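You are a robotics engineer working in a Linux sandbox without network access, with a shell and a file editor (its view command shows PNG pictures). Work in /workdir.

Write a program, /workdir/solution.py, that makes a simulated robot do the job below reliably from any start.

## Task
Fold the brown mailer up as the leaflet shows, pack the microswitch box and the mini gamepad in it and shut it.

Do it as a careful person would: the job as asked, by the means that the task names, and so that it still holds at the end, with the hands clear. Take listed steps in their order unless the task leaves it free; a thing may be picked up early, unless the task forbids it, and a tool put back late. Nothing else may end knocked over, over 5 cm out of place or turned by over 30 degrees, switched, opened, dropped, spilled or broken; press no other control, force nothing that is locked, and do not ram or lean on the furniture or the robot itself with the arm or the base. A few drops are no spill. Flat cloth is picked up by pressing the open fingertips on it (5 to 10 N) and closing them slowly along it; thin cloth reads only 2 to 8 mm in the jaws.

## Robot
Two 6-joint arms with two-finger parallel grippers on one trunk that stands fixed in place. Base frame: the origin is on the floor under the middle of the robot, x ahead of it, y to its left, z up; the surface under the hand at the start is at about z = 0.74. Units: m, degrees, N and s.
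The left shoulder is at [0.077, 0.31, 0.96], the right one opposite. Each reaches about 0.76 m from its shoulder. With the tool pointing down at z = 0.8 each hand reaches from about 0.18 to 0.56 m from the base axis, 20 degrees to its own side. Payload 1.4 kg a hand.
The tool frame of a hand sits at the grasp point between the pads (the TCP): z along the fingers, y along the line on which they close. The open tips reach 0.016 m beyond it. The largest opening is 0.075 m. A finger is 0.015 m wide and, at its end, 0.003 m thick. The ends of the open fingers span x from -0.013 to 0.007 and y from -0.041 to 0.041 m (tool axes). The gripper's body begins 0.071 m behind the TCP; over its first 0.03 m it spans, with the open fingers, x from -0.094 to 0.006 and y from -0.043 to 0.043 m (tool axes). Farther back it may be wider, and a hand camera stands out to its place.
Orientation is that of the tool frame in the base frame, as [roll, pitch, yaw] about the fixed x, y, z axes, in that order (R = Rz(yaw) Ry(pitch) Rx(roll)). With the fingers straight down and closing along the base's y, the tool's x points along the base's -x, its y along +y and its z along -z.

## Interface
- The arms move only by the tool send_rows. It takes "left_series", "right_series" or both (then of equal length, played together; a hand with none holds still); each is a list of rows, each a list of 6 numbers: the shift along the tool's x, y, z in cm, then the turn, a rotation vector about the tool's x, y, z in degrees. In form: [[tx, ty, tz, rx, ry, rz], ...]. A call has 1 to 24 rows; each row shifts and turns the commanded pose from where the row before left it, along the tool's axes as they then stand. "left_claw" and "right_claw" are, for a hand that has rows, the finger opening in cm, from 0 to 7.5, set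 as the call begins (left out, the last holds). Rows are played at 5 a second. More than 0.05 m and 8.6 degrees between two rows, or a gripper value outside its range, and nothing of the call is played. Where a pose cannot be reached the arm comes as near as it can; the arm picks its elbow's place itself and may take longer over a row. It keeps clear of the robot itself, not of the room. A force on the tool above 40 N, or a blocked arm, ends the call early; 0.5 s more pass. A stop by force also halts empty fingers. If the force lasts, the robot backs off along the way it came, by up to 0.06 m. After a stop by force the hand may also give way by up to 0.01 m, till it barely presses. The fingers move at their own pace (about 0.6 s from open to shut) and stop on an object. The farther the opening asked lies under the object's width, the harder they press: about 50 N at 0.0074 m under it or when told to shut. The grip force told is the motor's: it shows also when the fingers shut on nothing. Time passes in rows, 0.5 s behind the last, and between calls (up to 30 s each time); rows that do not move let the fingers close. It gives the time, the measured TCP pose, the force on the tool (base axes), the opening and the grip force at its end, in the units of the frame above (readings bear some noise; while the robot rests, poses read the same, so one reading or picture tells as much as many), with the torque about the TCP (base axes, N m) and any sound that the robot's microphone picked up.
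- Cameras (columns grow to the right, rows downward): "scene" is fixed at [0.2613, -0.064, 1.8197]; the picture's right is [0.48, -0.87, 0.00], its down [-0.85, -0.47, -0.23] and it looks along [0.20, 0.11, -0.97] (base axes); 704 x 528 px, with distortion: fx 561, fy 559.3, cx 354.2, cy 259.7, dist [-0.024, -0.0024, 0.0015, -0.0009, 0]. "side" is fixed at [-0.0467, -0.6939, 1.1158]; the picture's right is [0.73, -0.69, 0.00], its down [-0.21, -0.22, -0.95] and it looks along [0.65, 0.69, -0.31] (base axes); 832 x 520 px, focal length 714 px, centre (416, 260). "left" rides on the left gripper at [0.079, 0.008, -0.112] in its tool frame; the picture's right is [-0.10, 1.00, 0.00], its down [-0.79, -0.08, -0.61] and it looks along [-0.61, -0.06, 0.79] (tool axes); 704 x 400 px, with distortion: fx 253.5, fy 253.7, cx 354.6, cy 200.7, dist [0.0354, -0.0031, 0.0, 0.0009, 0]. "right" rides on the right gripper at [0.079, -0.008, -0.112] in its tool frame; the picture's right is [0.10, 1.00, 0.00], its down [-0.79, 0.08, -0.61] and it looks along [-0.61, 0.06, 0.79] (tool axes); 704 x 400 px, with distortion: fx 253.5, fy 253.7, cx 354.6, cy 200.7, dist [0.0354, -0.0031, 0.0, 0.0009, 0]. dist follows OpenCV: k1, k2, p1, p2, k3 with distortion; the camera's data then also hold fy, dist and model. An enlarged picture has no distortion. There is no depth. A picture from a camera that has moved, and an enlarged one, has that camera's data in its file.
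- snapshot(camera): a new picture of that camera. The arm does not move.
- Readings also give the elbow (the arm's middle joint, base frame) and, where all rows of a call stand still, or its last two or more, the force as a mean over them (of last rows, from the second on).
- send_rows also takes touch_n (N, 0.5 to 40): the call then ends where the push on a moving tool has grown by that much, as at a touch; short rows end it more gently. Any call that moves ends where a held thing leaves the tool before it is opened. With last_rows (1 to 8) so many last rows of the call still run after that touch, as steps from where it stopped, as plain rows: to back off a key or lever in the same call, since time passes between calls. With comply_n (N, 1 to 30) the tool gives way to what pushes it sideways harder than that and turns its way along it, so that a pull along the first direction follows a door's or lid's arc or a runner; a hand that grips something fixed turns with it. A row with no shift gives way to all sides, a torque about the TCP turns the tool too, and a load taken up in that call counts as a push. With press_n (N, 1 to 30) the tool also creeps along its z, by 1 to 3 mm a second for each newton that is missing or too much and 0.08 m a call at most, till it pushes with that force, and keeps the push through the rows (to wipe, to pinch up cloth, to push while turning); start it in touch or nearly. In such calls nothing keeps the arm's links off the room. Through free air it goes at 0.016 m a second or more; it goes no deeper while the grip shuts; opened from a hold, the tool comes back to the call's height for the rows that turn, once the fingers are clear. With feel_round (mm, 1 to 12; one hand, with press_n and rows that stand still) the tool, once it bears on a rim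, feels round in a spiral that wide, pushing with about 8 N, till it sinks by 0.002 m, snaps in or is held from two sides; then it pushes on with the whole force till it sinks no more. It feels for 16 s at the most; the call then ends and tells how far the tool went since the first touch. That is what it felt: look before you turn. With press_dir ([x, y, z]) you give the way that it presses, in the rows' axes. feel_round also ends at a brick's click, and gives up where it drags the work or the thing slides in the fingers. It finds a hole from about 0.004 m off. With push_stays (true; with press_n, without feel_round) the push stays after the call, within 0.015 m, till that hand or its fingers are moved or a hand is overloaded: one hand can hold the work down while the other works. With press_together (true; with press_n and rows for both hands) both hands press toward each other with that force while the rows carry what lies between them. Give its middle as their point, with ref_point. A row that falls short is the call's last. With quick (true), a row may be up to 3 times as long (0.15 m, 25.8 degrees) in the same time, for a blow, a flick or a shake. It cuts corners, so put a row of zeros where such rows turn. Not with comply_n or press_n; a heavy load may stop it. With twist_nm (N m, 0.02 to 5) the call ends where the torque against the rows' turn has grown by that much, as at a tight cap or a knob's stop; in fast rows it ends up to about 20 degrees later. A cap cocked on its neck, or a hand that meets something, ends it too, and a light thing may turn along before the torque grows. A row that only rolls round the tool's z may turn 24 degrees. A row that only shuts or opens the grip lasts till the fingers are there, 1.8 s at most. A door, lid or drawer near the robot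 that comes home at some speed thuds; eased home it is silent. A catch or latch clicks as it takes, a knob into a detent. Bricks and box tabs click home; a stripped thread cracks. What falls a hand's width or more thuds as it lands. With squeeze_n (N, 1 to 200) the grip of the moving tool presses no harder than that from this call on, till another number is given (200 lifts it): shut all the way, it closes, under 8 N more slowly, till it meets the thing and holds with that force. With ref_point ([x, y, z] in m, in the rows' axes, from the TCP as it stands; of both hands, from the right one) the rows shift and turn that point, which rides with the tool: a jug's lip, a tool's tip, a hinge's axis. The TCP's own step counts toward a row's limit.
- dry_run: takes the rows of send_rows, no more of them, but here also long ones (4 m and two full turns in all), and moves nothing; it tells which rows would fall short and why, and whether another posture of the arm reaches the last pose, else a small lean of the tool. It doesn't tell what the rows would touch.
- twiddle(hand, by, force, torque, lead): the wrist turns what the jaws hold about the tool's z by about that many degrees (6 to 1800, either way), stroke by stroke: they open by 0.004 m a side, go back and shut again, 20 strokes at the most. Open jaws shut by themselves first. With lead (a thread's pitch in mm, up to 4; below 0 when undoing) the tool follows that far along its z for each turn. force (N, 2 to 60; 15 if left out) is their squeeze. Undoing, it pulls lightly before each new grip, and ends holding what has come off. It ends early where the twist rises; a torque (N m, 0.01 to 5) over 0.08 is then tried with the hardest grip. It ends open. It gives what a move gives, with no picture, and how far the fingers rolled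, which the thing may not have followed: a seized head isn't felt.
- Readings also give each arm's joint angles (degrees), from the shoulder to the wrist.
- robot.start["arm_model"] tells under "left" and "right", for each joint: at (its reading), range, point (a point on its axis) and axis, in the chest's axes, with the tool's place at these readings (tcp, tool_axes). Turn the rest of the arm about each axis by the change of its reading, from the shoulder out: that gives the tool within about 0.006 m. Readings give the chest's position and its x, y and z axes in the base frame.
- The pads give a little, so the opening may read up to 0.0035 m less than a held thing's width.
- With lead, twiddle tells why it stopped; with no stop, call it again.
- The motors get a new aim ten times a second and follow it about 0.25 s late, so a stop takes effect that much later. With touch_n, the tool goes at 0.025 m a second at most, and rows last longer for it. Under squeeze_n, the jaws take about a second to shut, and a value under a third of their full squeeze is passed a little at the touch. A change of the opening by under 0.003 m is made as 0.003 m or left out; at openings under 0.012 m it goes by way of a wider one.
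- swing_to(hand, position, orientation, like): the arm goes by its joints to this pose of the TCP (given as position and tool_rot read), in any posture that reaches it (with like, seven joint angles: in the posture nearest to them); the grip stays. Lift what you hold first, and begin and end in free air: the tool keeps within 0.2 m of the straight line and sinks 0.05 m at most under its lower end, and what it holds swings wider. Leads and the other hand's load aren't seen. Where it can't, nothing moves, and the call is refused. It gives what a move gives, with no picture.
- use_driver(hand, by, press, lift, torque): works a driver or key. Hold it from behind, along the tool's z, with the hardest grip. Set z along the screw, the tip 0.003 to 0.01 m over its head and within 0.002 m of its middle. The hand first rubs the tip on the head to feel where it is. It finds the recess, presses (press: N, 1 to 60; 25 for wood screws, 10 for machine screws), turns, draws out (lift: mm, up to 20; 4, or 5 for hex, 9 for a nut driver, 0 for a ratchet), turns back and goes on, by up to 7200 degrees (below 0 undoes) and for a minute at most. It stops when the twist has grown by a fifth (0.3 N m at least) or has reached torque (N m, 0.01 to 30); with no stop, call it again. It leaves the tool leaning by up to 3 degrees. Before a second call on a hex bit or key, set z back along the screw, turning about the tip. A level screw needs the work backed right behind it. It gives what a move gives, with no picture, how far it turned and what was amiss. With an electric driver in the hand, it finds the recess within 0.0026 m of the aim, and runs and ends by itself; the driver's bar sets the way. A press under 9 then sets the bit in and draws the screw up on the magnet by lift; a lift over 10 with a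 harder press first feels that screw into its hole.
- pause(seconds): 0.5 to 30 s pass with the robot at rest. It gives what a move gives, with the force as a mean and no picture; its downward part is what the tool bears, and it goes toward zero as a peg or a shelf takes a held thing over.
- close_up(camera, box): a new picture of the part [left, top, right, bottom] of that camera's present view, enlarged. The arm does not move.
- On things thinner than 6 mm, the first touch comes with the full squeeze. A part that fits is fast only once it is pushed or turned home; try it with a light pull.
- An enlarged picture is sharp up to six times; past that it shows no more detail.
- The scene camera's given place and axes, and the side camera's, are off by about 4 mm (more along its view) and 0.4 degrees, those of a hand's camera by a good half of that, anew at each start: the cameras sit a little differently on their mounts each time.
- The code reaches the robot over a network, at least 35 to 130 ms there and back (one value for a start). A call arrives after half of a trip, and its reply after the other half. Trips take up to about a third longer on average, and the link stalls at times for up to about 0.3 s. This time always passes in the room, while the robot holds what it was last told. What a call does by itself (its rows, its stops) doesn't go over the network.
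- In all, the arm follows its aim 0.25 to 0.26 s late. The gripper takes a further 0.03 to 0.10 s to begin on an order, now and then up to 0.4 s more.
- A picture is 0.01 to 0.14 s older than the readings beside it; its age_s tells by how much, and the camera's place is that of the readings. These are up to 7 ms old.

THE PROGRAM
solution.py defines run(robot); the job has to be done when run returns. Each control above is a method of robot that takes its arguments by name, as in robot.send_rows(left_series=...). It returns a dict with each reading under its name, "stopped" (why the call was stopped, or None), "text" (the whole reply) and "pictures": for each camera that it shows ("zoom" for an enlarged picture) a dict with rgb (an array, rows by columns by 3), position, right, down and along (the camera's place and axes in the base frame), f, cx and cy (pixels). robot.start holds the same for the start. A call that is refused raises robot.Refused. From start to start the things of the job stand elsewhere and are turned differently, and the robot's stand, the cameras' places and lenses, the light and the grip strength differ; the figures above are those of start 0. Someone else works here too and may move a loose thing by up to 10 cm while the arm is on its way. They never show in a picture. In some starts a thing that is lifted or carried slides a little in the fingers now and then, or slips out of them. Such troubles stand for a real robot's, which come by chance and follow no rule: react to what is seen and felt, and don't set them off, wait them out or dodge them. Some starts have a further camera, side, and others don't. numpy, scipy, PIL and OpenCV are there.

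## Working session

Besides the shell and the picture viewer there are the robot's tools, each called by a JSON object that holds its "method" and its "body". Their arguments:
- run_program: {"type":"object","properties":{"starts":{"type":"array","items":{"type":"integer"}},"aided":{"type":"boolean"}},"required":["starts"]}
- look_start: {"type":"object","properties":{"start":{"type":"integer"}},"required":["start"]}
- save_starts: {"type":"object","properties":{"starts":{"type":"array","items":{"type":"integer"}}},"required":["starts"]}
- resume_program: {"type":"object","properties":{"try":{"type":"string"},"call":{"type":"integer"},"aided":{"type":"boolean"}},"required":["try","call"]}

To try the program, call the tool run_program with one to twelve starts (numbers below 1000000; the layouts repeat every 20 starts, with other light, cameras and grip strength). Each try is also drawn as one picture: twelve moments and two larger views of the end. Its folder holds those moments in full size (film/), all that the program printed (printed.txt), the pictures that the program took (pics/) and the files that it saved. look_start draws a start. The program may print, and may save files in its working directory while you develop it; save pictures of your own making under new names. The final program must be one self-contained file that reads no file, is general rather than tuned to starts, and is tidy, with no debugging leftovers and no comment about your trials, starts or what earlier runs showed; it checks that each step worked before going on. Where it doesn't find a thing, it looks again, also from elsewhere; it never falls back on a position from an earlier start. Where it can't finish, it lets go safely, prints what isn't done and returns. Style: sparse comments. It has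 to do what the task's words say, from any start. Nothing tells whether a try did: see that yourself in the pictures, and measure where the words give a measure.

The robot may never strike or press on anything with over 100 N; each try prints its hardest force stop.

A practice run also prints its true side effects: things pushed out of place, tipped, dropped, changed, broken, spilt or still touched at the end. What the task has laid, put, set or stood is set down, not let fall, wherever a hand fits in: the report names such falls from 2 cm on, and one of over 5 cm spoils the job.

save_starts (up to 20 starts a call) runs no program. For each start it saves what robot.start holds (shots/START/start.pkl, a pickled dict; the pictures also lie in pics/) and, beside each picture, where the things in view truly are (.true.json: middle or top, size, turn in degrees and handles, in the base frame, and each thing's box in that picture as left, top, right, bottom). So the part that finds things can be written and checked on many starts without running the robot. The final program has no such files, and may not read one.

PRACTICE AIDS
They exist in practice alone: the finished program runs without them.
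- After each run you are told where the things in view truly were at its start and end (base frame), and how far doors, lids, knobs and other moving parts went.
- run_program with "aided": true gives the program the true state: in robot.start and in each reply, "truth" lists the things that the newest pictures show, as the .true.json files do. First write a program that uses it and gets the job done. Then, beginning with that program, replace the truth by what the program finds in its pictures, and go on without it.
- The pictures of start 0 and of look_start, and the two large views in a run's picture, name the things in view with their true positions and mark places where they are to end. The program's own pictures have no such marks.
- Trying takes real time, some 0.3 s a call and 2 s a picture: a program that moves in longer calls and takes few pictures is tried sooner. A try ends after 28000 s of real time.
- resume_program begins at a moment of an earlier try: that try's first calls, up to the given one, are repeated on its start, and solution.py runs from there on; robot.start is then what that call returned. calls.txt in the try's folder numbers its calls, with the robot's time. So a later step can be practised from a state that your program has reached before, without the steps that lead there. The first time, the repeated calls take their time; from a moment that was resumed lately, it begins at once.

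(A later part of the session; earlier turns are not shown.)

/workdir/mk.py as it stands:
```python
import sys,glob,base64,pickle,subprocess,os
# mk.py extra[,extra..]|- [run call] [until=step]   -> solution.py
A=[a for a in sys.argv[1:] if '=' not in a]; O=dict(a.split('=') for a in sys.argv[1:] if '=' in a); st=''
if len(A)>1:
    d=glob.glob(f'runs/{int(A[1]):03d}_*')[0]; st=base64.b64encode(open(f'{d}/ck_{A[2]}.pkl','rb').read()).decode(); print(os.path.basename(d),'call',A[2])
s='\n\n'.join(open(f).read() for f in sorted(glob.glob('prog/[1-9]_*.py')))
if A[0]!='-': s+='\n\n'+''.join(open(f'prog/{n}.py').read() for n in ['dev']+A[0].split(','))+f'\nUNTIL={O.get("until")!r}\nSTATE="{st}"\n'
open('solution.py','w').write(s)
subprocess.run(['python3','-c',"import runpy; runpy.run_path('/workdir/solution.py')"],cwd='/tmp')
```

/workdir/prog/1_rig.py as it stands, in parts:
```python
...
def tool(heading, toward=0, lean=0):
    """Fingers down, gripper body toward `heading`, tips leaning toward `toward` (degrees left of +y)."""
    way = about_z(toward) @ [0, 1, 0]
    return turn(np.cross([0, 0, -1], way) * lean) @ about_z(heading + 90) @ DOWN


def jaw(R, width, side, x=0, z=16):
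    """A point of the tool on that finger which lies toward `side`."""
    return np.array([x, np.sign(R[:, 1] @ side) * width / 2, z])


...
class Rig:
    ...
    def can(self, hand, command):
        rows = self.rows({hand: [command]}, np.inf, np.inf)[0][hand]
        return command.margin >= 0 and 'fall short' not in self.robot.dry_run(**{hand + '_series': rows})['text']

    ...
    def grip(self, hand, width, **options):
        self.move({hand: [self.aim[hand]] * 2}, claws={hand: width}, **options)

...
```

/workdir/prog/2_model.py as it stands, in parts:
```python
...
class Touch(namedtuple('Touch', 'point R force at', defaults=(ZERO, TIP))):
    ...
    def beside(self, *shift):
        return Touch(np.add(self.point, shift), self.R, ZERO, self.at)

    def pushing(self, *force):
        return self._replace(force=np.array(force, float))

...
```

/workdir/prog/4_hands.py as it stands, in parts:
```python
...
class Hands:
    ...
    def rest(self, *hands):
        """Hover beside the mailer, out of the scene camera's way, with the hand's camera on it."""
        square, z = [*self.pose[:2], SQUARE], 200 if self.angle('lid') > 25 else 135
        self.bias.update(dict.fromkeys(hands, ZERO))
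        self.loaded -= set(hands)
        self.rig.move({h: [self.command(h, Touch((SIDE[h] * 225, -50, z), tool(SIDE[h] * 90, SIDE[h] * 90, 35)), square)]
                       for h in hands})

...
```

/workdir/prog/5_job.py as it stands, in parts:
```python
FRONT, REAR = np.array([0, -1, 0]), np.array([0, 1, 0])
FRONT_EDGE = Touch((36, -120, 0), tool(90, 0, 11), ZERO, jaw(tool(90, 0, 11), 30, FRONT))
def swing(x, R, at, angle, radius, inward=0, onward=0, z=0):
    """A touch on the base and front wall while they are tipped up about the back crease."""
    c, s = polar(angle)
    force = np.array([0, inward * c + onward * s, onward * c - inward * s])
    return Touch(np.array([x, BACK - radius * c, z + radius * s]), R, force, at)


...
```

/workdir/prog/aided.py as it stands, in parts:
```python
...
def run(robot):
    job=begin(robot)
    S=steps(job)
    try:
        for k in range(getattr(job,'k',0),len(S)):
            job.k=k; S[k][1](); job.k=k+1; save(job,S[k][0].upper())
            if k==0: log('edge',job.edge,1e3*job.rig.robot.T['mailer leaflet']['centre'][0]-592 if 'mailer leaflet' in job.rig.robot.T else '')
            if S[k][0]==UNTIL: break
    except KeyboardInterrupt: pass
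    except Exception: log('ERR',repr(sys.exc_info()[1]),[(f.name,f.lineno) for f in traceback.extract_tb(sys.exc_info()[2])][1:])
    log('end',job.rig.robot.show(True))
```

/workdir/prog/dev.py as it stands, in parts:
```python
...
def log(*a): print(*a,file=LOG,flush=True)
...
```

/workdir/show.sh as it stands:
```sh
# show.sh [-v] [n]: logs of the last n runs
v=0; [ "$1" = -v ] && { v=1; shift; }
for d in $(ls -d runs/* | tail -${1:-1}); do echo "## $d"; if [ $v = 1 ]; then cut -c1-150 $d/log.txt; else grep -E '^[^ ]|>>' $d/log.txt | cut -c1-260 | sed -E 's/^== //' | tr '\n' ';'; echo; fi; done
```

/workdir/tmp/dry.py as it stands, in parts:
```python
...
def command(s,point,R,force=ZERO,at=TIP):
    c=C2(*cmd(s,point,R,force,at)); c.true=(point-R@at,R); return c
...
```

{"method": "run_program", "body": {"starts": [22,26,33,24], "aided": true}}

```text
start 22: the program ran to its end; ended at 253 s after 242 calls; force stops 0; side effects: none; picture: runs/085_start22/film.png
truly, at the start (base frame, m): brown mailer middle [0.248, -0.069, 0.741], turned -105.0 degrees; microswitch box middle [0.338, -0.325, 0.748], turned -64.0 degrees; brown mailer inside top [0.252, -0.07, 0.743], turned -105.0 degrees; mini gamepad middle [0.39, 0.297, 0.748], turned 163.0 degrees; brown mailer left wall top middle [0.287, 0.076, 0.741], turned to -0.0 degrees (shut 90.0, open 0.0); brown mailer left inner wall middle [0.296, 0.107, 0.741], turned to -0.0 degrees (shut 90.0, open 0.0); brown mailer right lid wing middle [0.377, -0.206, 0.741], turned to 0.0 degrees (shut 90.0, open 0.0); brown mailer right back ear middle [0.296, -0.194, 0.741], turned to 0.0 degrees (shut 90.0, open 0.0); brown mailer left outer wall middle [0.279, 0.045, 0.741], turned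 to -0.0 degrees (shut 90.0, open 0.0); brown mailer left back ear middle [0.353, 0.014, 0.741], turned to 0.0 degrees (shut 90.0, open 0.0); brown mailer lid middle [0.403, -0.111, 0.741], turned to -0.0 degrees (shut 90.0, open 0.0); brown mailer back wall middle [0.326, -0.091, 0.741], turned to -0.0 degrees (shut 90.0, open 0.0); brown mailer right outer wall middle [0.217, -0.183, 0.741], turned to -0.0 degrees (shut 90.0, open 0.0); brown mailer left front ear middle [0.199, 0.055, 0.741], turned to -0.0 degrees (shut 90.0, open 0.0); brown mailer right wall top middle [0.208, -0.215, 0.741], turned to -0.0 degrees (shut 90.0, open 0.0); brown mailer left lid wing middle [0.429, -0.016, 0.741], turned to 0.0 degrees (shut 90.0, open 0.0)
truly, at the end (base frame, m): brown mailer middle [0.352, -0.007, 0.749], turned -87.0 degrees; microswitch box middle [0.338, -0.325, 0.748], turned -64.0 degrees; brown mailer inside top [0.356, -0.006, 0.75], turned -87.0 degrees; mini gamepad middle [0.388, 0.329, 0.748], turned 162.0 degrees; brown mailer left inner wall middle [0.341, 0.176, 0.75], turned to 0.0 degrees (shut 90.0, open 0.0); brown mailer right inner wall middle [0.363, -0.189, 0.75], turned to 0.0 degrees (shut 90.0, open 0.0); brown mailer left wall top middle [0.343, 0.144, 0.75], turned to 0.0 degrees (shut 90.0, open 0.0); brown mailer right wall top middle [0.361, -0.157, 0.75], turned to 0.0 degrees (shut 90.0, open 0.0); brown mailer right front ear middle [0.28, -0.119, 0.761], turned to -0.0 degrees (shut 90.0, open 0.0); brown mailer left front ear middle [0.267, 0.096, 0.761], turned to -0.0 degrees (shut 90.0, open 0.0); brown mailer left outer wall middle [0.344, 0.111, 0.75], turned to 0.6 degrees (shut 90.0, open 0.0); brown mailer right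 outer wall middle [0.359, -0.124, 0.749], turned to 0.4 degrees (shut 90.0, open 0.0); brown mailer left back ear middle [0.424, 0.105, 0.742], turned to 0.2 degrees (shut 90.0, open 0.0); brown mailer right back ear middle [0.437, -0.109, 0.742], turned to 0.3 degrees (shut 90.0, open 0.0); brown mailer front wall middle [0.272, -0.012, 0.762], turned to 0.6 degrees (shut 90.0, open 0.0); brown mailer left lid wing middle [0.505, 0.101, 0.742], turned to 0.3 degrees (shut 90.0, open 0.0)
truly, parts that move: brown mailer left wall top turns from 90 (shut) to 0 (open) degrees: -0 at the start, -0 to 0.1 on the way, 0 at the end; brown mailer left inner wall turns from 90 (shut) to 0 (open) degrees: -0 at the start, -0 to -0 on the way, 0 at the end; brown mailer right lid wing turns from 90 (shut) to 0 (open) degrees: 0 at the start, 0 to 0.2 on the way, 0.2 at the end; brown mailer right back ear turns from 90 (shut) to 0 (open) degrees: 0 at the start, 0 to 0.3 on the way, 0.3 at the end; brown mailer left outer wall turns from 90 (shut) to 0 (open) degrees: -0 at the start, -0 to 0.6 on the way, 0.6 at the end; brown mailer left back ear turns from 90 (shut) to 0 (open) degrees: 0 at the start, -0.1 to 0.2 on the way, 0.2 at the end; brown mailer lid turns from 90 (shut) to 0 (open) degrees: -0 at the start, -0 to 0.8 on the way, 0.4 at the end; brown mailer back wall turns from 90 (shut) to 0 (open) degrees: -0 at the start, -0 to 31.5 on the way, 8.4 at the end

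start 26: the program ran to its end; ended at 215 s after 202 calls; force stops 0; side effects: none; picture: runs/085_start26/film.png
truly, at the start (base frame, m): brown mailer middle [0.374, 0.067, 0.741], turned -66.0 degrees; microswitch box middle [0.353, -0.224, 0.748], turned -14.0 degrees; brown mailer inside top [0.377, 0.068, 0.743], turned -66.0 degrees; mini gamepad middle [0.468, 0.37, 0.748], turned -42.0 degrees; brown mailer right front ear middle [0.346, -0.064, 0.741], turned to -0.0 degrees (shut 90.0, open 0.0); brown mailer front wall middle [0.3, 0.033, 0.741], turned to 0.0 degrees (shut 90.0, open 0.0); brown mailer right outer wall middle [0.423, -0.041, 0.741], turned to -0.0 degrees (shut 90.0, open 0.0); brown mailer left inner wall middle [0.298, 0.233, 0.741], turned to -0.0 degrees (shut 90.0, open 0.0); brown mailer left wall top middle [0.311, 0.204, 0.741], turned to -0.0 degrees (shut 90.0, open 0.0); brown mailer right wall top middle [0.436, -0.071, 0.741], turned to -0.0 degrees (shut 90.0, open 0.0); brown mailer left outer wall middle [0.325, 0.174, 0.741], turned to -0.0 degrees (shut 90.0, open 0.0); brown mailer left back ear middle [0.402, 0.197, 0.741], turned to 0.0 degrees (shut 90.0, open 0.0); brown mailer right inner wall middle [0.449, -0.1, 0.741], turned to -0.0 degrees (shut 90.0, open 0.0); brown mailer left front ear middle [0.257, 0.131, 0.741], turned to -0.0 degrees (shut 90.0, open 0.0); brown mailer right back ear middle [0.491, 0.002, 0.741], turned to 0.0 degrees (shut 90.0, open 0.0); brown mailer left lid wing middle [0.479, 0.223, 0.741], turned to 0.0 degrees (shut 90.0, open 0.0)
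truly, at the end (base frame, m): brown mailer middle [0.347, -0.002, 0.75], turned -84.0 degrees; microswitch box middle [0.358, -0.325, 0.748], turned -14.0 degrees; brown mailer inside top [0.351, -0.002, 0.751], turned -84.0 degrees; mini gamepad middle [0.468, 0.37, 0.748], turned -42.0 degrees; brown mailer left inner wall middle [0.327, 0.18, 0.751], turned to -0.0 degrees (shut 90.0, open 0.0); brown mailer right inner wall middle [0.367, -0.184, 0.751], turned to 0.1 degrees (shut 90.0, open 0.0); brown mailer left wall top middle [0.33, 0.148, 0.751], turned to 0.0 degrees (shut 90.0, open 0.0); brown mailer right wall top middle [0.364, -0.152, 0.751], turned to 0.1 degrees (shut 90.0, open 0.0); brown mailer right front ear middle [0.281, -0.117, 0.764], turned to 0.0 degrees (shut 90.0, open 0.0); brown mailer left outer wall middle [0.334, 0.115, 0.751], turned to 0.7 degrees (shut 90.0, open 0.0); brown mailer left front ear middle [0.257, 0.096, 0.764], turned to 0.0 degrees (shut 90.0, open 0.0); brown mailer right outer wall middle [0.36, -0.119, 0.751], turned to 0.5 degrees (shut 90.0, open 0.0); brown mailer left back ear middle [0.413, 0.114, 0.742], turned to 0.2 degrees (shut 90.0, open 0.0); brown mailer right back ear middle [0.437, -0.1, 0.742], turned to 0.1 degrees (shut 90.0, open 0.0); brown mailer front wall middle [0.268, -0.011, 0.765], turned to 0.8 degrees (shut 90.0, open 0.0); brown mailer left lid wing middle [0.495, 0.114, 0.742], turned to 0.2 degrees (shut 90.0, open 0.0)
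truly, parts that move: brown mailer right front ear turns from 90 (shut) to 0 (open) degrees: -0 at the start, -0 to 0.1 on the way, 0 at the end; brown mailer front wall turns from 90 (shut) to 0 (open) degrees: 0 at the start, 0 to 6.5 on the way, 0.8 at the end; brown mailer right outer wall turns from 90 (shut) to 0 (open) degrees: -0 at the start, -0.1 to 0.6 on the way, 0.5 at the end; brown mailer left inner wall turns from 90 (shut) to 0 (open) degrees: -0 at the start, -0 to -0 on the way, -0 at the end; brown mailer left wall top turns from 90 (shut) to 0 (open) degrees: -0 at the start, -0 to 0.1 on the way, 0 at the end; brown mailer right wall top turns from 90 (shut) to 0 (open) degrees: -0 at the start, -0 to 0.1 on the way, 0.1 at the end; brown mailer left outer wall turns from 90 (shut) to 0 (open) degrees: -0 at the start, -0 to 0.7 on the way, 0.7 at the end; brown mailer left back ear turns from 90 (shut) to 0 (open) degrees: 0 at the start, 0 to 0.2 on the way, 0.2 at the end

start 33: the program ran to its end; ended at 252 s after 213 calls; force stops 0; side effects: none; picture: runs/085_start33/film.png
truly, at the start (base frame, m): brown mailer middle [0.323, -0.058, 0.741], turned -99.0 degrees; microswitch box middle [0.333, -0.394, 0.748], turned 117.0 degrees; brown mailer inside top [0.327, -0.058, 0.743], turned -99.0 degrees; mini gamepad middle [0.415, 0.263, 0.748], turned -42.0 degrees; brown mailer left wall top middle [0.347, 0.091, 0.741], turned to -0.0 degrees (shut 90.0, open 0.0); brown mailer left outer wall middle [0.342, 0.059, 0.741], turned to -0.0 degrees (shut 90.0, open 0.0); brown mailer left inner wall middle [0.352, 0.123, 0.741], turned to -0.0 degrees (shut 90.0, open 0.0); brown mailer left front ear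 middle [0.262, 0.061, 0.741], turned to -0.0 degrees (shut 90.0, open 0.0); brown mailer left back ear middle [0.419, 0.036, 0.741], turned to 0.0 degrees (shut 90.0, open 0.0); brown mailer front wall middle [0.243, -0.045, 0.741], turned to 0.0 degrees (shut 90.0, open 0.0); brown mailer right outer wall middle [0.304, -0.174, 0.741], turned to -0.0 degrees (shut 90.0, open 0.0); brown mailer back wall middle [0.403, -0.071, 0.741], turned to -0.0 degrees (shut 90.0, open 0.0); brown mailer right wall top middle [0.299, -0.206, 0.741], turned to -0.0 degrees (shut 90.0, open 0.0); brown mailer right inner wall middle [0.294, -0.238, 0.741], turned to -0.0 degrees (shut 90.0, open 0.0); brown mailer right front ear middle [0.227, -0.151, 0.741], turned to -0.0 degrees (shut 90.0, open 0.0); brown mailer left lid wing middle [0.497, 0.014, 0.741], turned to 0.0 degrees (shut 90.0, open 0.0)
truly, at the end (base frame, m): brown mailer middle [0.337, -0.007, 0.754], turned -88.0 degrees; microswitch box middle [0.333, -0.394, 0.748], turned 117.0 degrees; brown mailer inside top [0.342, -0.007, 0.755], turned -88.0 degrees; mini gamepad middle [0.369, 0.328, 0.748], turned -41.0 degrees; brown mailer left inner wall middle [0.331, 0.176, 0.755], turned to 0.0 degrees (shut 90.0, open 0.0); brown mailer right inner wall middle [0.344, -0.189, 0.755], turned to -0.0 degrees (shut 90.0, open 0.0); brown mailer left wall top middle [0.332, 0.144, 0.755], turned to 0.1 degrees (shut 90.0, open 0.0); brown mailer right wall top middle [0.343, -0.158, 0.755], turned to 0.0 degrees (shut 90.0, open 0.0); brown mailer right front ear middle [0.264, -0.117, 0.774], turned to 0.1 degrees (shut 90.0, open 0.0); brown mailer left front ear middle [0.257, 0.098, 0.774], turned to 0.0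 degrees (shut 90.0, open 0.0); brown mailer left outer wall middle [0.333, 0.111, 0.755], turned to 0.5 degrees (shut 90.0, open 0.0); brown mailer right outer wall middle [0.342, -0.125, 0.755], turned to 0.4 degrees (shut 90.0, open 0.0); brown mailer left back ear middle [0.412, 0.103, 0.742], turned to 0.2 degrees (shut 90.0, open 0.0); brown mailer right back ear middle [0.419, -0.111, 0.742], turned to 0.2 degrees (shut 90.0, open 0.0); brown mailer front wall middle [0.259, -0.009, 0.775], turned to 1.1 degrees (shut 90.0, open 0.0); brown mailer left lid wing middle [0.493, 0.097, 0.742], turned to 0.2 degrees (shut 90.0, open 0.0)
truly, parts that move: brown mailer left wall top turns from 90 (shut) to 0 (open) degrees: -0 at the start, -0 to 0.1 on the way, 0.1 at the end; brown mailer left outer wall turns from 90 (shut) to 0 (open) degrees: -0 at the start, -0 to 0.6 on the way, 0.5 at the end; brown mailer left inner wall turns from 90 (shut) to 0 (open) degrees: -0 at the start, -0 to 0.1 on the way, 0 at the end; brown mailer left front ear turns from 90 (shut) to 0 (open) degrees: -0 at the start, -0 to -0 on the way, 0 at the end; brown mailer left back ear turns from 90 (shut) to 0 (open) degrees: 0 at the start, 0 to 0.2 on the way, 0.2 at the end; brown mailer front wall turns from 90 (shut) to 0 (open) degrees: 0 at the start, -0.2 to 6.2 on the way, 1.1 at the end; brown mailer right outer wall turns from 90 (shut) to 0 (open) degrees: -0 at the start, -0 to 0.4 on the way, 0.4 at the end; brown mailer back wall turns from 90 (shut) to 0 (open) degrees: -0 at the start, -0 to 37.3 on the way, 14 at the end

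start 24: the program ran to its end; ended at 232 s after 208 calls; force stops 0; side effects: none; picture: runs/085_start24/film.png
truly, at the start (base frame, m): brown mailer middle [0.33, -0.089, 0.741], turned -63.0 degrees; microswitch box middle [0.398, -0.352, 0.748], turned 110.0 degrees; brown mailer inside top [0.333, -0.087, 0.743], turned -63.0 degrees; mini gamepad middle [0.413, 0.273, 0.748], turned 14.0 degrees; brown mailer right inner wall middle [0.414, -0.252, 0.741], turned to -0.0 degrees (shut 90.0, open 0.0); brown mailer right wall top middle [0.399, -0.223, 0.741], turned to -0.0 degrees (shut 90.0, open 0.0); brown mailer right front ear middle [0.308, -0.221, 0.741], turned to -0.0 degrees (shut 90.0, open 0.0); brown mailer right outer wall middle [0.384, -0.194, 0.741], turned to -0.0 degrees (shut 90.0, open 0.0); brown mailer left wall top middle [0.26, 0.045, 0.741], turned to -0.0 degrees (shut 90.0, open 0.0); brown mailer left outer wall middle [0.275, 0.015, 0.741], turned to -0.0 degrees (shut 90.0, open 0.0); brown mailer left inner wall middle [0.245, 0.073, 0.741], turned to -0.0 degrees (shut 90.0, open 0.0); brown mailer left back ear middle [0.351, 0.043, 0.741], turned to 0.0 degrees (shut 90.0, open 0.0); brown mailer left front ear middle [0.209, -0.031, 0.741], turned to -0.0 degrees (shut 90.0, open 0.0); brown mailer right back ear middle [0.45, -0.148, 0.741], turned to 0.0 degrees (shut 90.0, open 0.0); brown mailer front wall middle [0.258, -0.126, 0.741], turned to 0.0 degrees (shut 90.0, open 0.0); brown mailer left lid wing middle [0.427, 0.072, 0.741], turned to 0.0 degrees (shut 90.0, open 0.0)
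truly, at the end (base frame, m): brown mailer middle [0.34, -0.011, 0.751], turned -84.0 degrees; microswitch box middle [0.398, -0.352, 0.748], turned 110.0 degrees; brown mailer inside top [0.344, -0.01, 0.752], turned -84.0 degrees; mini gamepad middle [0.412, 0.333, 0.748], turned 14.0 degrees; brown mailer left inner wall middle [0.321, 0.171, 0.752], turned to 0.0 degrees (shut 90.0, open 0.0); brown mailer right inner wall middle [0.358, -0.193, 0.752], turned to -0.0 degrees (shut 90.0, open 0.0); brown mailer left wall top middle [0.325, 0.139, 0.752], turned to 0.3 degrees (shut 90.0, open 0.0); brown mailer right front ear middle [0.273, -0.126, 0.766], turned to 0.0 degrees (shut 90.0, open 0.0); brown mailer right wall top middle [0.355, -0.161, 0.751], turned to -0.0 degrees (shut 90.0, open 0.0); brown mailer left outer wall middle [0.328, 0.107, 0.751], turned to 0.6 degrees (shut 90.0, open 0.0); brown mailer left front ear middle [0.251, 0.088, 0.766], turned to -0.0 degrees (shut 90.0, open 0.0); brown mailer right outer wall middle [0.351, -0.128, 0.751], turned to 0.4 degrees (shut 90.0, open 0.0); brown mailer left back ear middle [0.407, 0.104, 0.742], turned to 0.2 degrees (shut 90.0, open 0.0); brown mailer right back ear middle [0.429, -0.11, 0.742], turned to 0.1 degrees (shut 90.0, open 0.0); brown mailer front wall middle [0.261, -0.019, 0.766], turned to 1.0 degrees (shut 90.0, open 0.0); brown mailer left lid wing middle [0.489, 0.103, 0.742], turned to 0.2 degrees (shut 90.0, open 0.0)
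truly, parts that move: brown mailer right inner wall turns from 90 (shut) to 0 (open) degrees: -0 at the start, -0 to -0 on the way, -0 at the end; brown mailer right wall top turns from 90 (shut) to 0 (open) degrees: -0 at the start, -0 to -0 on the way, -0 at the end; brown mailer right front ear turns from 90 (shut) to 0 (open) degrees: -0 at the start, -0 to 0.1 on the way, 0 at the end; brown mailer right outer wall turns from 90 (shut) to 0 (open) degrees: -0 at the start, -0 to 0.4 on the way, 0.4 at the end; brown mailer left wall top turns from 90 (shut) to 0 (open) degrees: -0 at the start, -0 to 0.3 on the way, 0.3 at the end; brown mailer left outer wall turns from 90 (shut) to 0 (open) degrees: -0 at the start, -0.1 to 0.6 on the way, 0.6 at the end; brown mailer left inner wall turns from 90 (shut) to 0 (open) degrees: -0 at the start, -0 to 0.1 on the way, 0 at the end; brown mailer left back ear turns from 90 (shut) to 0 (open) degrees: 0 at the start, 0 to 0.2 on the way, 0.2 at the end
```

```bash
cd /workdir && sh show.sh 4
```

```text
## runs/085_start22
calib 10 11 [ 242.1  -70.5 -104.9] [0.6 1.5 2.8 2.4 2.4 2.5 1.3 1.8 1.8 1.9];shift [-5.9 -1.3  0.1];26 put_aside t17  |248 -69 -105;43 put_aside t37 ;43 PREPARE t37 ;edge 152.0 ;76 toward_goal t74  |335 2 -92;   >> right hand out of reach, approached as far as the arm can: row 2 (row 2: the arm would meet the robot's body; short by 0.012 m and 0.0 degrees);MISHAP an arm was stopped on its way [('counted', 1726), ('tip_base', 1064), ('lift_edge', 1043)];124 toward_goal t120  |345 1 -91;149 toward_goal*0 t156 ;   >> right hand out of reach, approached as far as the arm can: row 3 (row 3: the arm would meet the robot's body; short by 0.01 m and 0.0 degrees);MISHAP an arm was stopped on its way [('counted',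 1726), ('tip_base', 1068), ('fly', 843)];187 toward_goal*0 t197 ;   >> right hand out of reach, approached as far as the arm can: row 4 (row 4: the arm would meet the robot's body; short by 0.01 m and 0.0 degrees);MISHAP an arm was stopped on its way [('counted', 1726), ('tip_base', 1068), ('fly', 843)];217 toward_goal*0 t226 ;   >> right hand out of reach, approached as far as the arm can: row 4 (row 4: the arm would meet the robot's body; short by 0.011 m and 0.0 degrees);MISHAP an arm was stopped on its way [('counted', 1726), ('tip_base', 1068), ('fly', 843)];ERR Failed('an arm was stopped on its way') [('<lambda>', 1731), ('raise_walls', 1565), ('bring', 962), ('insist', 1727), ('insist', 959)];end back=-1 base=9 front=1 LO=1 |351 -7 -87;
## runs/085_start24
calib 11 11 [324.3 -89.7 -62.8] [0.4 2.2 1.3 2.7 1.6 1.8 1.8 1.8 0.9 2.6 1.2];shift [-5.6 -0.8 -0.1];28 put_aside t18  |330 -89 -63;45 put_aside t43 ;45 PREPARE t43 ;edge 168.0 ;74 toward_goal t68  |339 -2 -88;100 toward_goal*0 t104 ;   >> right hand out of reach, approached as far as the arm can: row 2 (row 2: the arm would meet the robot's body; short by 0.007 m and 0.0 degrees);MISHAP an arm was stopped on its way [('counted', 1726), ('tip_base', 1068), ('fly', 843)];   >> right hand out of reach, approached as far as the arm can: row 4 (row 4: the arm would meet the robot's body; short by 0.011 m and 0.0 degrees);MISHAP an arm was stopped on its way [('counted', 1726), ('tip_base', 1068), ('fly', 843)];   >> right hand out of reach, approached as far as the arm can: row 3 (row 3: the arm would meet the robot's body; short by 0.01 m and 0.0 degrees);MISHAP an arm was stopped on its way [('counted', 1726), ('tip_base', 1068), ('fly', 843)];   >> right hand out of reach, approached as far as the arm can: row 2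 (row 2: the arm would meet the robot's body; short by 0.004 m and 0.0 degrees);MISHAP an arm was stopped on its way [('counted', 1726), ('tip_base', 1068), ('fly', 843)];ERR Failed('an arm was stopped on its way') [('<lambda>', 1731), ('raise_walls', 1565), ('bring', 962), ('insist', 1727), ('insist', 959)];end base=10 front=1 LO=1 |339 -11 -84;
## runs/085_start26
calib 11 11 [374.   60.4 -66.7] [0.5 0.4 1.7 1.4 2.7 1.7 2.1 1.4 2.1 1.  1.9];shift [-0.  -6.9 -1.1];42 put_aside t39  |374 67 -66;43 put_aside t39 ;43 PREPARE t39 ;edge 192.0 ;69 toward_goal t62  |345 6 -87;   >> right hand out of reach, approached as far as the arm can: row 2 (row 2: the arm would meet the robot's body; short by 0.011 m and 0.0 degrees);MISHAP an arm was stopped on its way [('counted', 1726), ('tip_base', 1068), ('fly', 843)];   >> right hand out of reach, approached as far as the arm can: row 3 (row 3: the arm would meet the robot's body; short by 0.004 m and 0.0 degrees);MISHAP an arm was stopped on its way [('counted', 1726), ('tip_base', 1068), ('fly', 843)];   >> right hand out of reach, approached as far as the arm can: row 4 (row 4: the arm would meet the robot's body; short by 0.011 m and 0.0 degrees);MISHAP an arm was stopped on its way [('counted', 1726), ('tip_base', 1068), ('fly', 843)];   >> right hand out of reach, approached as far as the arm can: row 4 (row 4: the arm would meet the robot's body; short by 0.009 m and 0.0 degrees);MISHAP an arm was stopped on its way [('counted', 1726), ('tip_base', 1068), ('fly', 843)];   >> right hand out of reach, approached as far as the arm can: row 4 (row 4: the arm would meet the robot's body; short by 0.011 m and 0.0 degrees);MISHAP an arm was stopped on its way [('counted', 1726), ('tip_base', 1068), ('fly', 843)];ERR Failed('an arm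 was stopped on its way') [('<lambda>', 1731), ('raise_walls', 1565), ('bring', 962), ('insist', 1727), ('insist', 959)];end base=10 front=1 LO=1 |346 -2 -84;
## runs/085_start33
calib 11 11 [329.4 -57.2 -98.6] [0.9 1.9 1.3 2.4 1.2 1.6 1.6 2.6 1.4 2.  1.4];shift [5.8 1.2 0.5];28 put_aside t19  |323 -58 -99;45 put_aside t45 ;45 PREPARE t45 ;edge 100.0 ;79 toward_goal t82  |332 -1 -91;105 toward_goal*0 t119 ;   >> right hand out of reach, approached as far as the arm can: row 2 (row 2: the arm would meet the robot's body; short by 0.011 m and 0.0 degrees);MISHAP an arm was stopped on its way [('counted', 1726), ('tip_base', 1068), ('fly', 843)];   >> right hand out of reach, approached as far as the arm can: row 4 (row 4: the arm would meet the robot's body; short by 0.005 m and 0.0 degrees);MISHAP an arm was stopped on its way [('counted', 1726), ('tip_base', 1068), ('fly', 843)];   >> right hand out of reach, approached as far as the arm can: row 4 (row 4: the arm would meet the robot's body; short by 0.004 m and 0.0 degrees);MISHAP an arm was stopped on its way [('counted', 1726), ('tip_base', 1068), ('fly', 843)];   >> right hand out of reach, approached as far as the arm can: row 4 (row 4: the arm would meet the robot's body; short by 0.011 m and 0.0 degrees);MISHAP an arm was stopped on its way [('counted', 1726), ('tip_base', 1068), ('fly', 843)];ERR Failed('an arm was stopped on its way') [('<lambda>', 1731), ('raise_walls', 1565), ('bring', 962), ('insist', 1727), ('insist', 959)];end base=14 front=1 |335 -7 -88;
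```

```bash
cd /workdir && sed -n 8,75p runs/085_start22/log.txt | cut -c1-150
```

```text
   tips [2.7 4.7 0. ] [23.8 12.  -0. ] [[-2.0, -2.9, 6.7], [-5.6, -4.0, 9.4]]
   tips [-2.6 -2.5 -0. ] [-32.8 -12.6  -0. ] [[-0.8, -2.7, 8.2], [-4.1, -1.0, 2.0]]
   tips [-3.8 -2.4 -0. ] [-31.2 -10.3  -0. ] [[0.6, -2.6, 8.6], [1.2, 0.9, 2.2]]
   tips [-3.2 -2.4  0. ] [-24.7  -6.2  -0. ] [[-3.0, -0.6, 8.4], [1.7, 1.6, 5.1]]
  see 55 drag (279 -40 -101) q0.09 e(1 0 0) 
   slip [-8.5 -4.2 -3.1]
   tips [ 1.3 -4.4  0. ] [7.1 7.1 0. ] [[-2.7, -1.2, 7.2], [-8.0, -4.6, 7.0]]
   tips [ 2.1 -5.3  0. ] [-24.5 -11.8   0. ] [[-2.6, -0.6, 6.3], [-5.7, -2.7, 2.1]]
   tips [ 1.3 -5.6  0. ] [-25.6 -11.9   0. ] [[-1.1, 1.8, 7.9], [-5.6, -2.0, 3.6]]
   tips [ 1.9 -4.7  0. ] [-22.9  -7.8  -0. ] [[-4.2, 2.0, 7.7], [3.4, 1.2, 3.9]]
  see 62 drag (319 -15 -93) q0.09 e(0 0 0) 
   slip [-4.2 -7.6 -0.5]
   tips [-2.9  3.1 -0. ] [6.6 5.2 0. ] [[0.4, -3.2, 4.9], [-8.9, -5.2, 7.6]]
   tips [-3.9  1.5 -0. ] [-17.9  -9.6   0. ] [[1.8, -3.4, 5.9], [-9.4, -4.8, 5.4]]
   tips [-4.1  1.1 -0. ] [-19.1 -10.8   0. ] [[1.2, -3.7, 7.5], [-9.6, -3.7, 5.1]]
   tips [-3.6 -0.2 -0. ] [-14.5  -5.9   0. ] [[-0.1, -3.6, 8.6], [0.3, 1.6, 4.6]]
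  see 69 drag (331 0 -91) q0.10 e(0 0 0) 
   slip [-2.6  0.1 -1.3]
  see 75 drag (330 2 -92) q0.29 e(1 1 0) 
== 76 toward_goal t74  |335 2 -92
  tip_base r(36 -120 70)e(-1 0 2)F(-5 0 -1)w30 
  press l(-18 100 12)e(-4 -1 0)F(0 -1 -3)w0 
  press l(-18 100 4)e(-2 1 -4)F(1 1 -10)w0 
  press l(-16 99 8)e(-4 1 -1)F(2 -1 -15)w0 
   >> right hand out of reach, approached as far as the arm can: row 2 (row 2: the arm would meet the robot's body; short by 0.012 m and 0.0 degrees)
MISHAP an arm was stopped on its way [('counted', 1726), ('tip_base', 1064), ('lift_edge', 1043)]
  back_off r(39 -107 71)e(-1 0 4)F(0 0 2)w42 
  back_off r(89 -116 95)e(3 0 1)F(3 -1 0)w42 
  back_off l(-43 96 45)e(0 0 4)F(-3 -5 2)w12 
  back_off l(-93 96 70)e(1 0 1)F(-2 -2 3)w12 
  see 100 insist (329 1 -92) base=0 q0.28 e(0 2 0) base/0
   tips [ 3.6 -2.8  0. ] [ 8.8  1.6 -0. ] [[-0.1, 0.0, 6.8], [-5.5, -0.8, 7.7]]
   tips [-10.9   0.2  -0. ] [-24.5  -0.1  -0. ] [[-4.3, 2.7, 5.3], [-6.2, -3.0, 4.5]]
   tips [-12.3   2.8  -0. ] [-25.4  -1.7  -0. ] [[-2.0, 0.8, 5.6], [-1.7, -1.2, 4.4]]
   tips [-12.8   4.2  -0. ] [-25.8  -2.5  -0. ] [[4.0, 0.1, 7.0], [3.6, 1.4, 2.9]]
  see 113 drag (345 -2 -91) q0.09 e(0 0 0) 
   slip [ 6.4 -2.  -1.1]
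   tips [-0.8 -0.1  0. ] [0.5 0.6 0. ] [[0.9, -0.6, 6.7], [1.3, -1.2, 7.4]]
  see 117 drag (340 0 -91) q0.09 e(0 1 0) 
   slip [ 1.  -0.2 -0.7]
  see 123 drag (340 1 -91) q0.29 e(0 1 0) 
== 124 toward_goal t120  |345 1 -91
  tip_base r(36 -120 70)e(0 0 1)F(-7 2 -1)w30 
  press l(-18 100 12)e(0 -3 -3)F(0 0 -2)w0 
  press l(-18 100 4)e(2 1 -4)F(2 4 -10)w0 
  press l(-20 99 8)e(-3 -1 -2)F(-1 -3 -15)w0 
  lift_edge r(36 -120 10)e(4 -2 0)F(1 0 -3)w30 
  lift_edge r(36 -120 0)e(0 1 -1)F(1 0 -4)w30 
  lift_edge r(36 -108 1)e(-1 2 0)F(1 6 1)w30 
  lift_edge r(36 -79 96)e(11 -42 -1)F(1 1 0)w30  |350 -4 -88
  see 135 lift_edge (345 -5 -88) base=-2 q0.18 e(1 1 0) base/0
  tip_base l(-20 99 8)e(1 1 -1)F(-1 -7 -2)w0 
  see 140 tip_base (345 -4 -88) base=0 q0.26 e(1 1 0) base/0
  tip_base l(-170 58 140)e(-1 0 1)F(-3 1 1)w0 
  see 145 tip_base (345 -4 -88) base=0 q0.29 e(1 2 0) base/0
== 149 toward_goal*0 t156 
  tip_base r(36 -120 70)e(-1 0 0)F(-7 3 -1)w30 
  press l(-18 100 12)e(0 -2 -3)F(0 -2 -3)w0 
  press l(-18 100 4)e(3 0 -5)F(1 1 -11)w0 
  press l(-21 100 9)e(-3 1 0)F(1 -3 -13)w0 
  lift_edge r(36 -120 10)e(2 2 -2)F(-3 1 -4)w30 
  lift_edge r(36 -120 0)e(-1 1 -1)F(2 0 -5)w30 
  lift_edge r(36 -108 1)e(-1 1 0)F(-3 7 -2)w30 
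  lift_edge r(36 -79 96)e(-5 1 3)F(0 6 -1)w30 base=32 front=6
  see 160 lift_edge (346 -7 -86) base=33 q0.19 e(0 1 0) base/32
  lift_edge r(36 -100 56)e(-5 13 1)F(0 -1 -1)w30 base=8 front=1
  tip_base r(38 -119 61)e(-2 -1 0)F(1 0 -1)w0 
   >> right hand out of reach, approached as far as the arm can: row 3 (row 3: the arm would meet the robot's body; short by 0.01 m and 0.0 degrees)
```

```bash
cd /workdir && cat > prog/x.py <<'E'
def steps(job):
    def probe():
        rig=job.rig; job.rig.grip('right',30)
        def R2(t,l=30,h=90): R=tool(h,t,l); return R,jaw(R,9,REAR,0,3)
        P={'T1 z70':FRONT_EDGE.beside(0,0,70),'T1 z40':FRONT_EDGE.beside(0,-2,40),'T1 z0':FRONT_EDGE.pushing(0,0,-3),
           'P2 hi':swing(38,*R2(55),22,162).beside(0,-20,0),'P2 lo':swing(38,*R2(55),5,162).beside(0,-10,0),
           'T2':swing(45,*R2(60),27,162).beside(20,-20,40),'T2 lo':swing(45,*R2(60),27,162).beside(0,-10,0)}
        for name,t in P.items():
            out=[]
            for yaw in (-90,-78,-66):
                lo,hi=270,398
                for _ in range(5):
                    x=(lo+hi)//2
                    if rig.can('right',job.command('right',t,(x,0,yaw))): hi=x
                    else: lo=x
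                out.append(hi)
            log(name,out)
    return [('survey',job.survey),('rest',lambda:(setattr(job,'edge',0),job.rest('right'))),('probe',probe)]
E
sed -i "s/if k==0: log('edge'/if k==0 and job.edge: log('edge'/" prog/dev.py; python3 mk.py aided,x
```

```text
(no output)
```

{"method": "run_program", "body": {"starts": [26]}}

```text
start 26: the program ran to its end; ended at 29 s after 126 calls; force stops 0; side effects: none; picture: runs/086_start26/film.png
truly, at the start (base frame, m): brown mailer middle [0.374, 0.067, 0.741], turned -66.0 degrees; microswitch box middle [0.353, -0.224, 0.748], turned -14.0 degrees; brown mailer inside top [0.377, 0.068, 0.743], turned -66.0 degrees; mini gamepad middle [0.468, 0.37, 0.748], turned -42.0 degrees; brown mailer right front ear middle [0.346, -0.064, 0.741], turned to -0.0 degrees (shut 90.0, open 0.0); brown mailer front wall middle [0.3, 0.033, 0.741], turned to 0.0 degrees (shut 90.0, open 0.0); brown mailer right outer wall middle [0.423, -0.041, 0.741], turned to -0.0 degrees (shut 90.0, open 0.0); brown mailer left inner wall middle [0.298, 0.233, 0.741], turned to -0.0 degrees (shut 90.0, open 0.0); brown mailer left wall top middle [0.311, 0.204, 0.741], turned to -0.0 degrees (shut 90.0, open 0.0); brown mailer right wall top middle [0.436, -0.071, 0.741], turned to -0.0 degrees (shut 90.0, open 0.0); brown mailer left outer wall middle [0.325, 0.174, 0.741], turned to -0.0 degrees (shut 90.0, open 0.0); brown mailer left back ear middle [0.402, 0.197, 0.741], turned to 0.0 degrees (shut 90.0, open 0.0); brown mailer right inner wall middle [0.449, -0.1, 0.741], turned to -0.0 degrees (shut 90.0, open 0.0); brown mailer left front ear middle [0.257, 0.131, 0.741], turned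 to -0.0 degrees (shut 90.0, open 0.0); brown mailer right back ear middle [0.491, 0.002, 0.741], turned to 0.0 degrees (shut 90.0, open 0.0); brown mailer left lid wing middle [0.479, 0.223, 0.741], turned to 0.0 degrees (shut 90.0, open 0.0)
truly, at the end (base frame, m): brown mailer middle [0.374, 0.067, 0.741], turned -66.0 degrees; microswitch box middle [0.353, -0.224, 0.748], turned -14.0 degrees; brown mailer inside top [0.377, 0.068, 0.743], turned -66.0 degrees; mini gamepad middle [0.468, 0.37, 0.748], turned -42.0 degrees; brown mailer right front ear middle [0.346, -0.064, 0.741], turned to -0.0 degrees (shut 90.0, open 0.0); brown mailer right inner wall middle [0.449, -0.1, 0.741], turned to -0.0 degrees (shut 90.0, open 0.0); brown mailer right wall top middle [0.436, -0.071, 0.741], turned to -0.0 degrees (shut 90.0, open 0.0); brown mailer right outer wall middle [0.423, -0.041, 0.741], turned to -0.0 degrees (shut 90.0, open 0.0); brown mailer front wall middle [0.3, 0.033, 0.741], turned to 0.0 degrees (shut 90.0, open 0.0); brown mailer left inner wall middle [0.298, 0.233, 0.741], turned to -0.0 degrees (shut 90.0, open 0.0); brown mailer right back ear middle [0.491, 0.002, 0.741], turned to 0.0 degrees (shut 90.0, open 0.0); brown mailer left wall top middle [0.311, 0.204, 0.741], turned to -0.0 degrees (shut 90.0, open 0.0); brown mailer left outer wall middle [0.325, 0.174, 0.741], turned to -0.0 degrees (shut 90.0, open 0.0); brown mailer left back ear middle [0.402, 0.197, 0.741], turned to 0.0 degrees (shut 90.0, open 0.0); brown mailer left lid wing middle [0.479, 0.223, 0.741], turned to 0.0 degrees (shut 90.0, open 0.0); brown mailer back wall middle [0.448, 0.1, 0.741], turned to -0.0 degrees (shut 90.0, open 0.0)
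truly, parts that move: brown mailer right front ear turns from 90 (shut) to 0 (open) degrees: -0 at the start, -0 to -0 on the way, -0 at the end; brown mailer front wall turns from 90 (shut) to 0 (open) degrees: 0 at the start, 0 to 0 on the way, 0 at the end; brown mailer right outer wall turns from 90 (shut) to 0 (open) degrees: -0 at the start, -0 to -0 on the way, -0 at the end; brown mailer left inner wall turns from 90 (shut) to 0 (open) degrees: -0 at the start, -0 to -0 on the way, -0 at the end; brown mailer left wall top turns from 90 (shut) to 0 (open) degrees: -0 at the start, -0 to -0 on the way, -0 at the end; brown mailer right wall top turns from 90 (shut) to 0 (open) degrees: -0 at the start, -0 to -0 on the way, -0 at the end; brown mailer left outer wall turns from 90 (shut) to 0 (open) degrees: -0 at the start, -0 to -0 on the way, -0 at the end; brown mailer left back ear turns from 90 (shut) to 0 (open) degrees: 0 at the start, 0 to 0 on the way, 0 at the end
```

```bash
cd /workdir && for d in runs/086_*; do cut -c1-260 $d/log.txt; done
```

```text
calib 11 11 [373.6  60.2 -66.7] [0.5 0.9 2.1 1.6 2.4 1.4 2.4 1.4 1.8 1.1 1.8]
== 19 SURVEY t17 
edge None 
== 20 REST t23 
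T1 z70 [314, 314, 306]
T1 z40 [330, 338, 338]
T1 z0 [338, 342, 342]
P2 hi [350, 334, 322]
P2 lo [362, 358, 346]
T2 [306, 290, 274]
T2 lo [330, 310, 290]
== 126 PROBE t24 
end 
```

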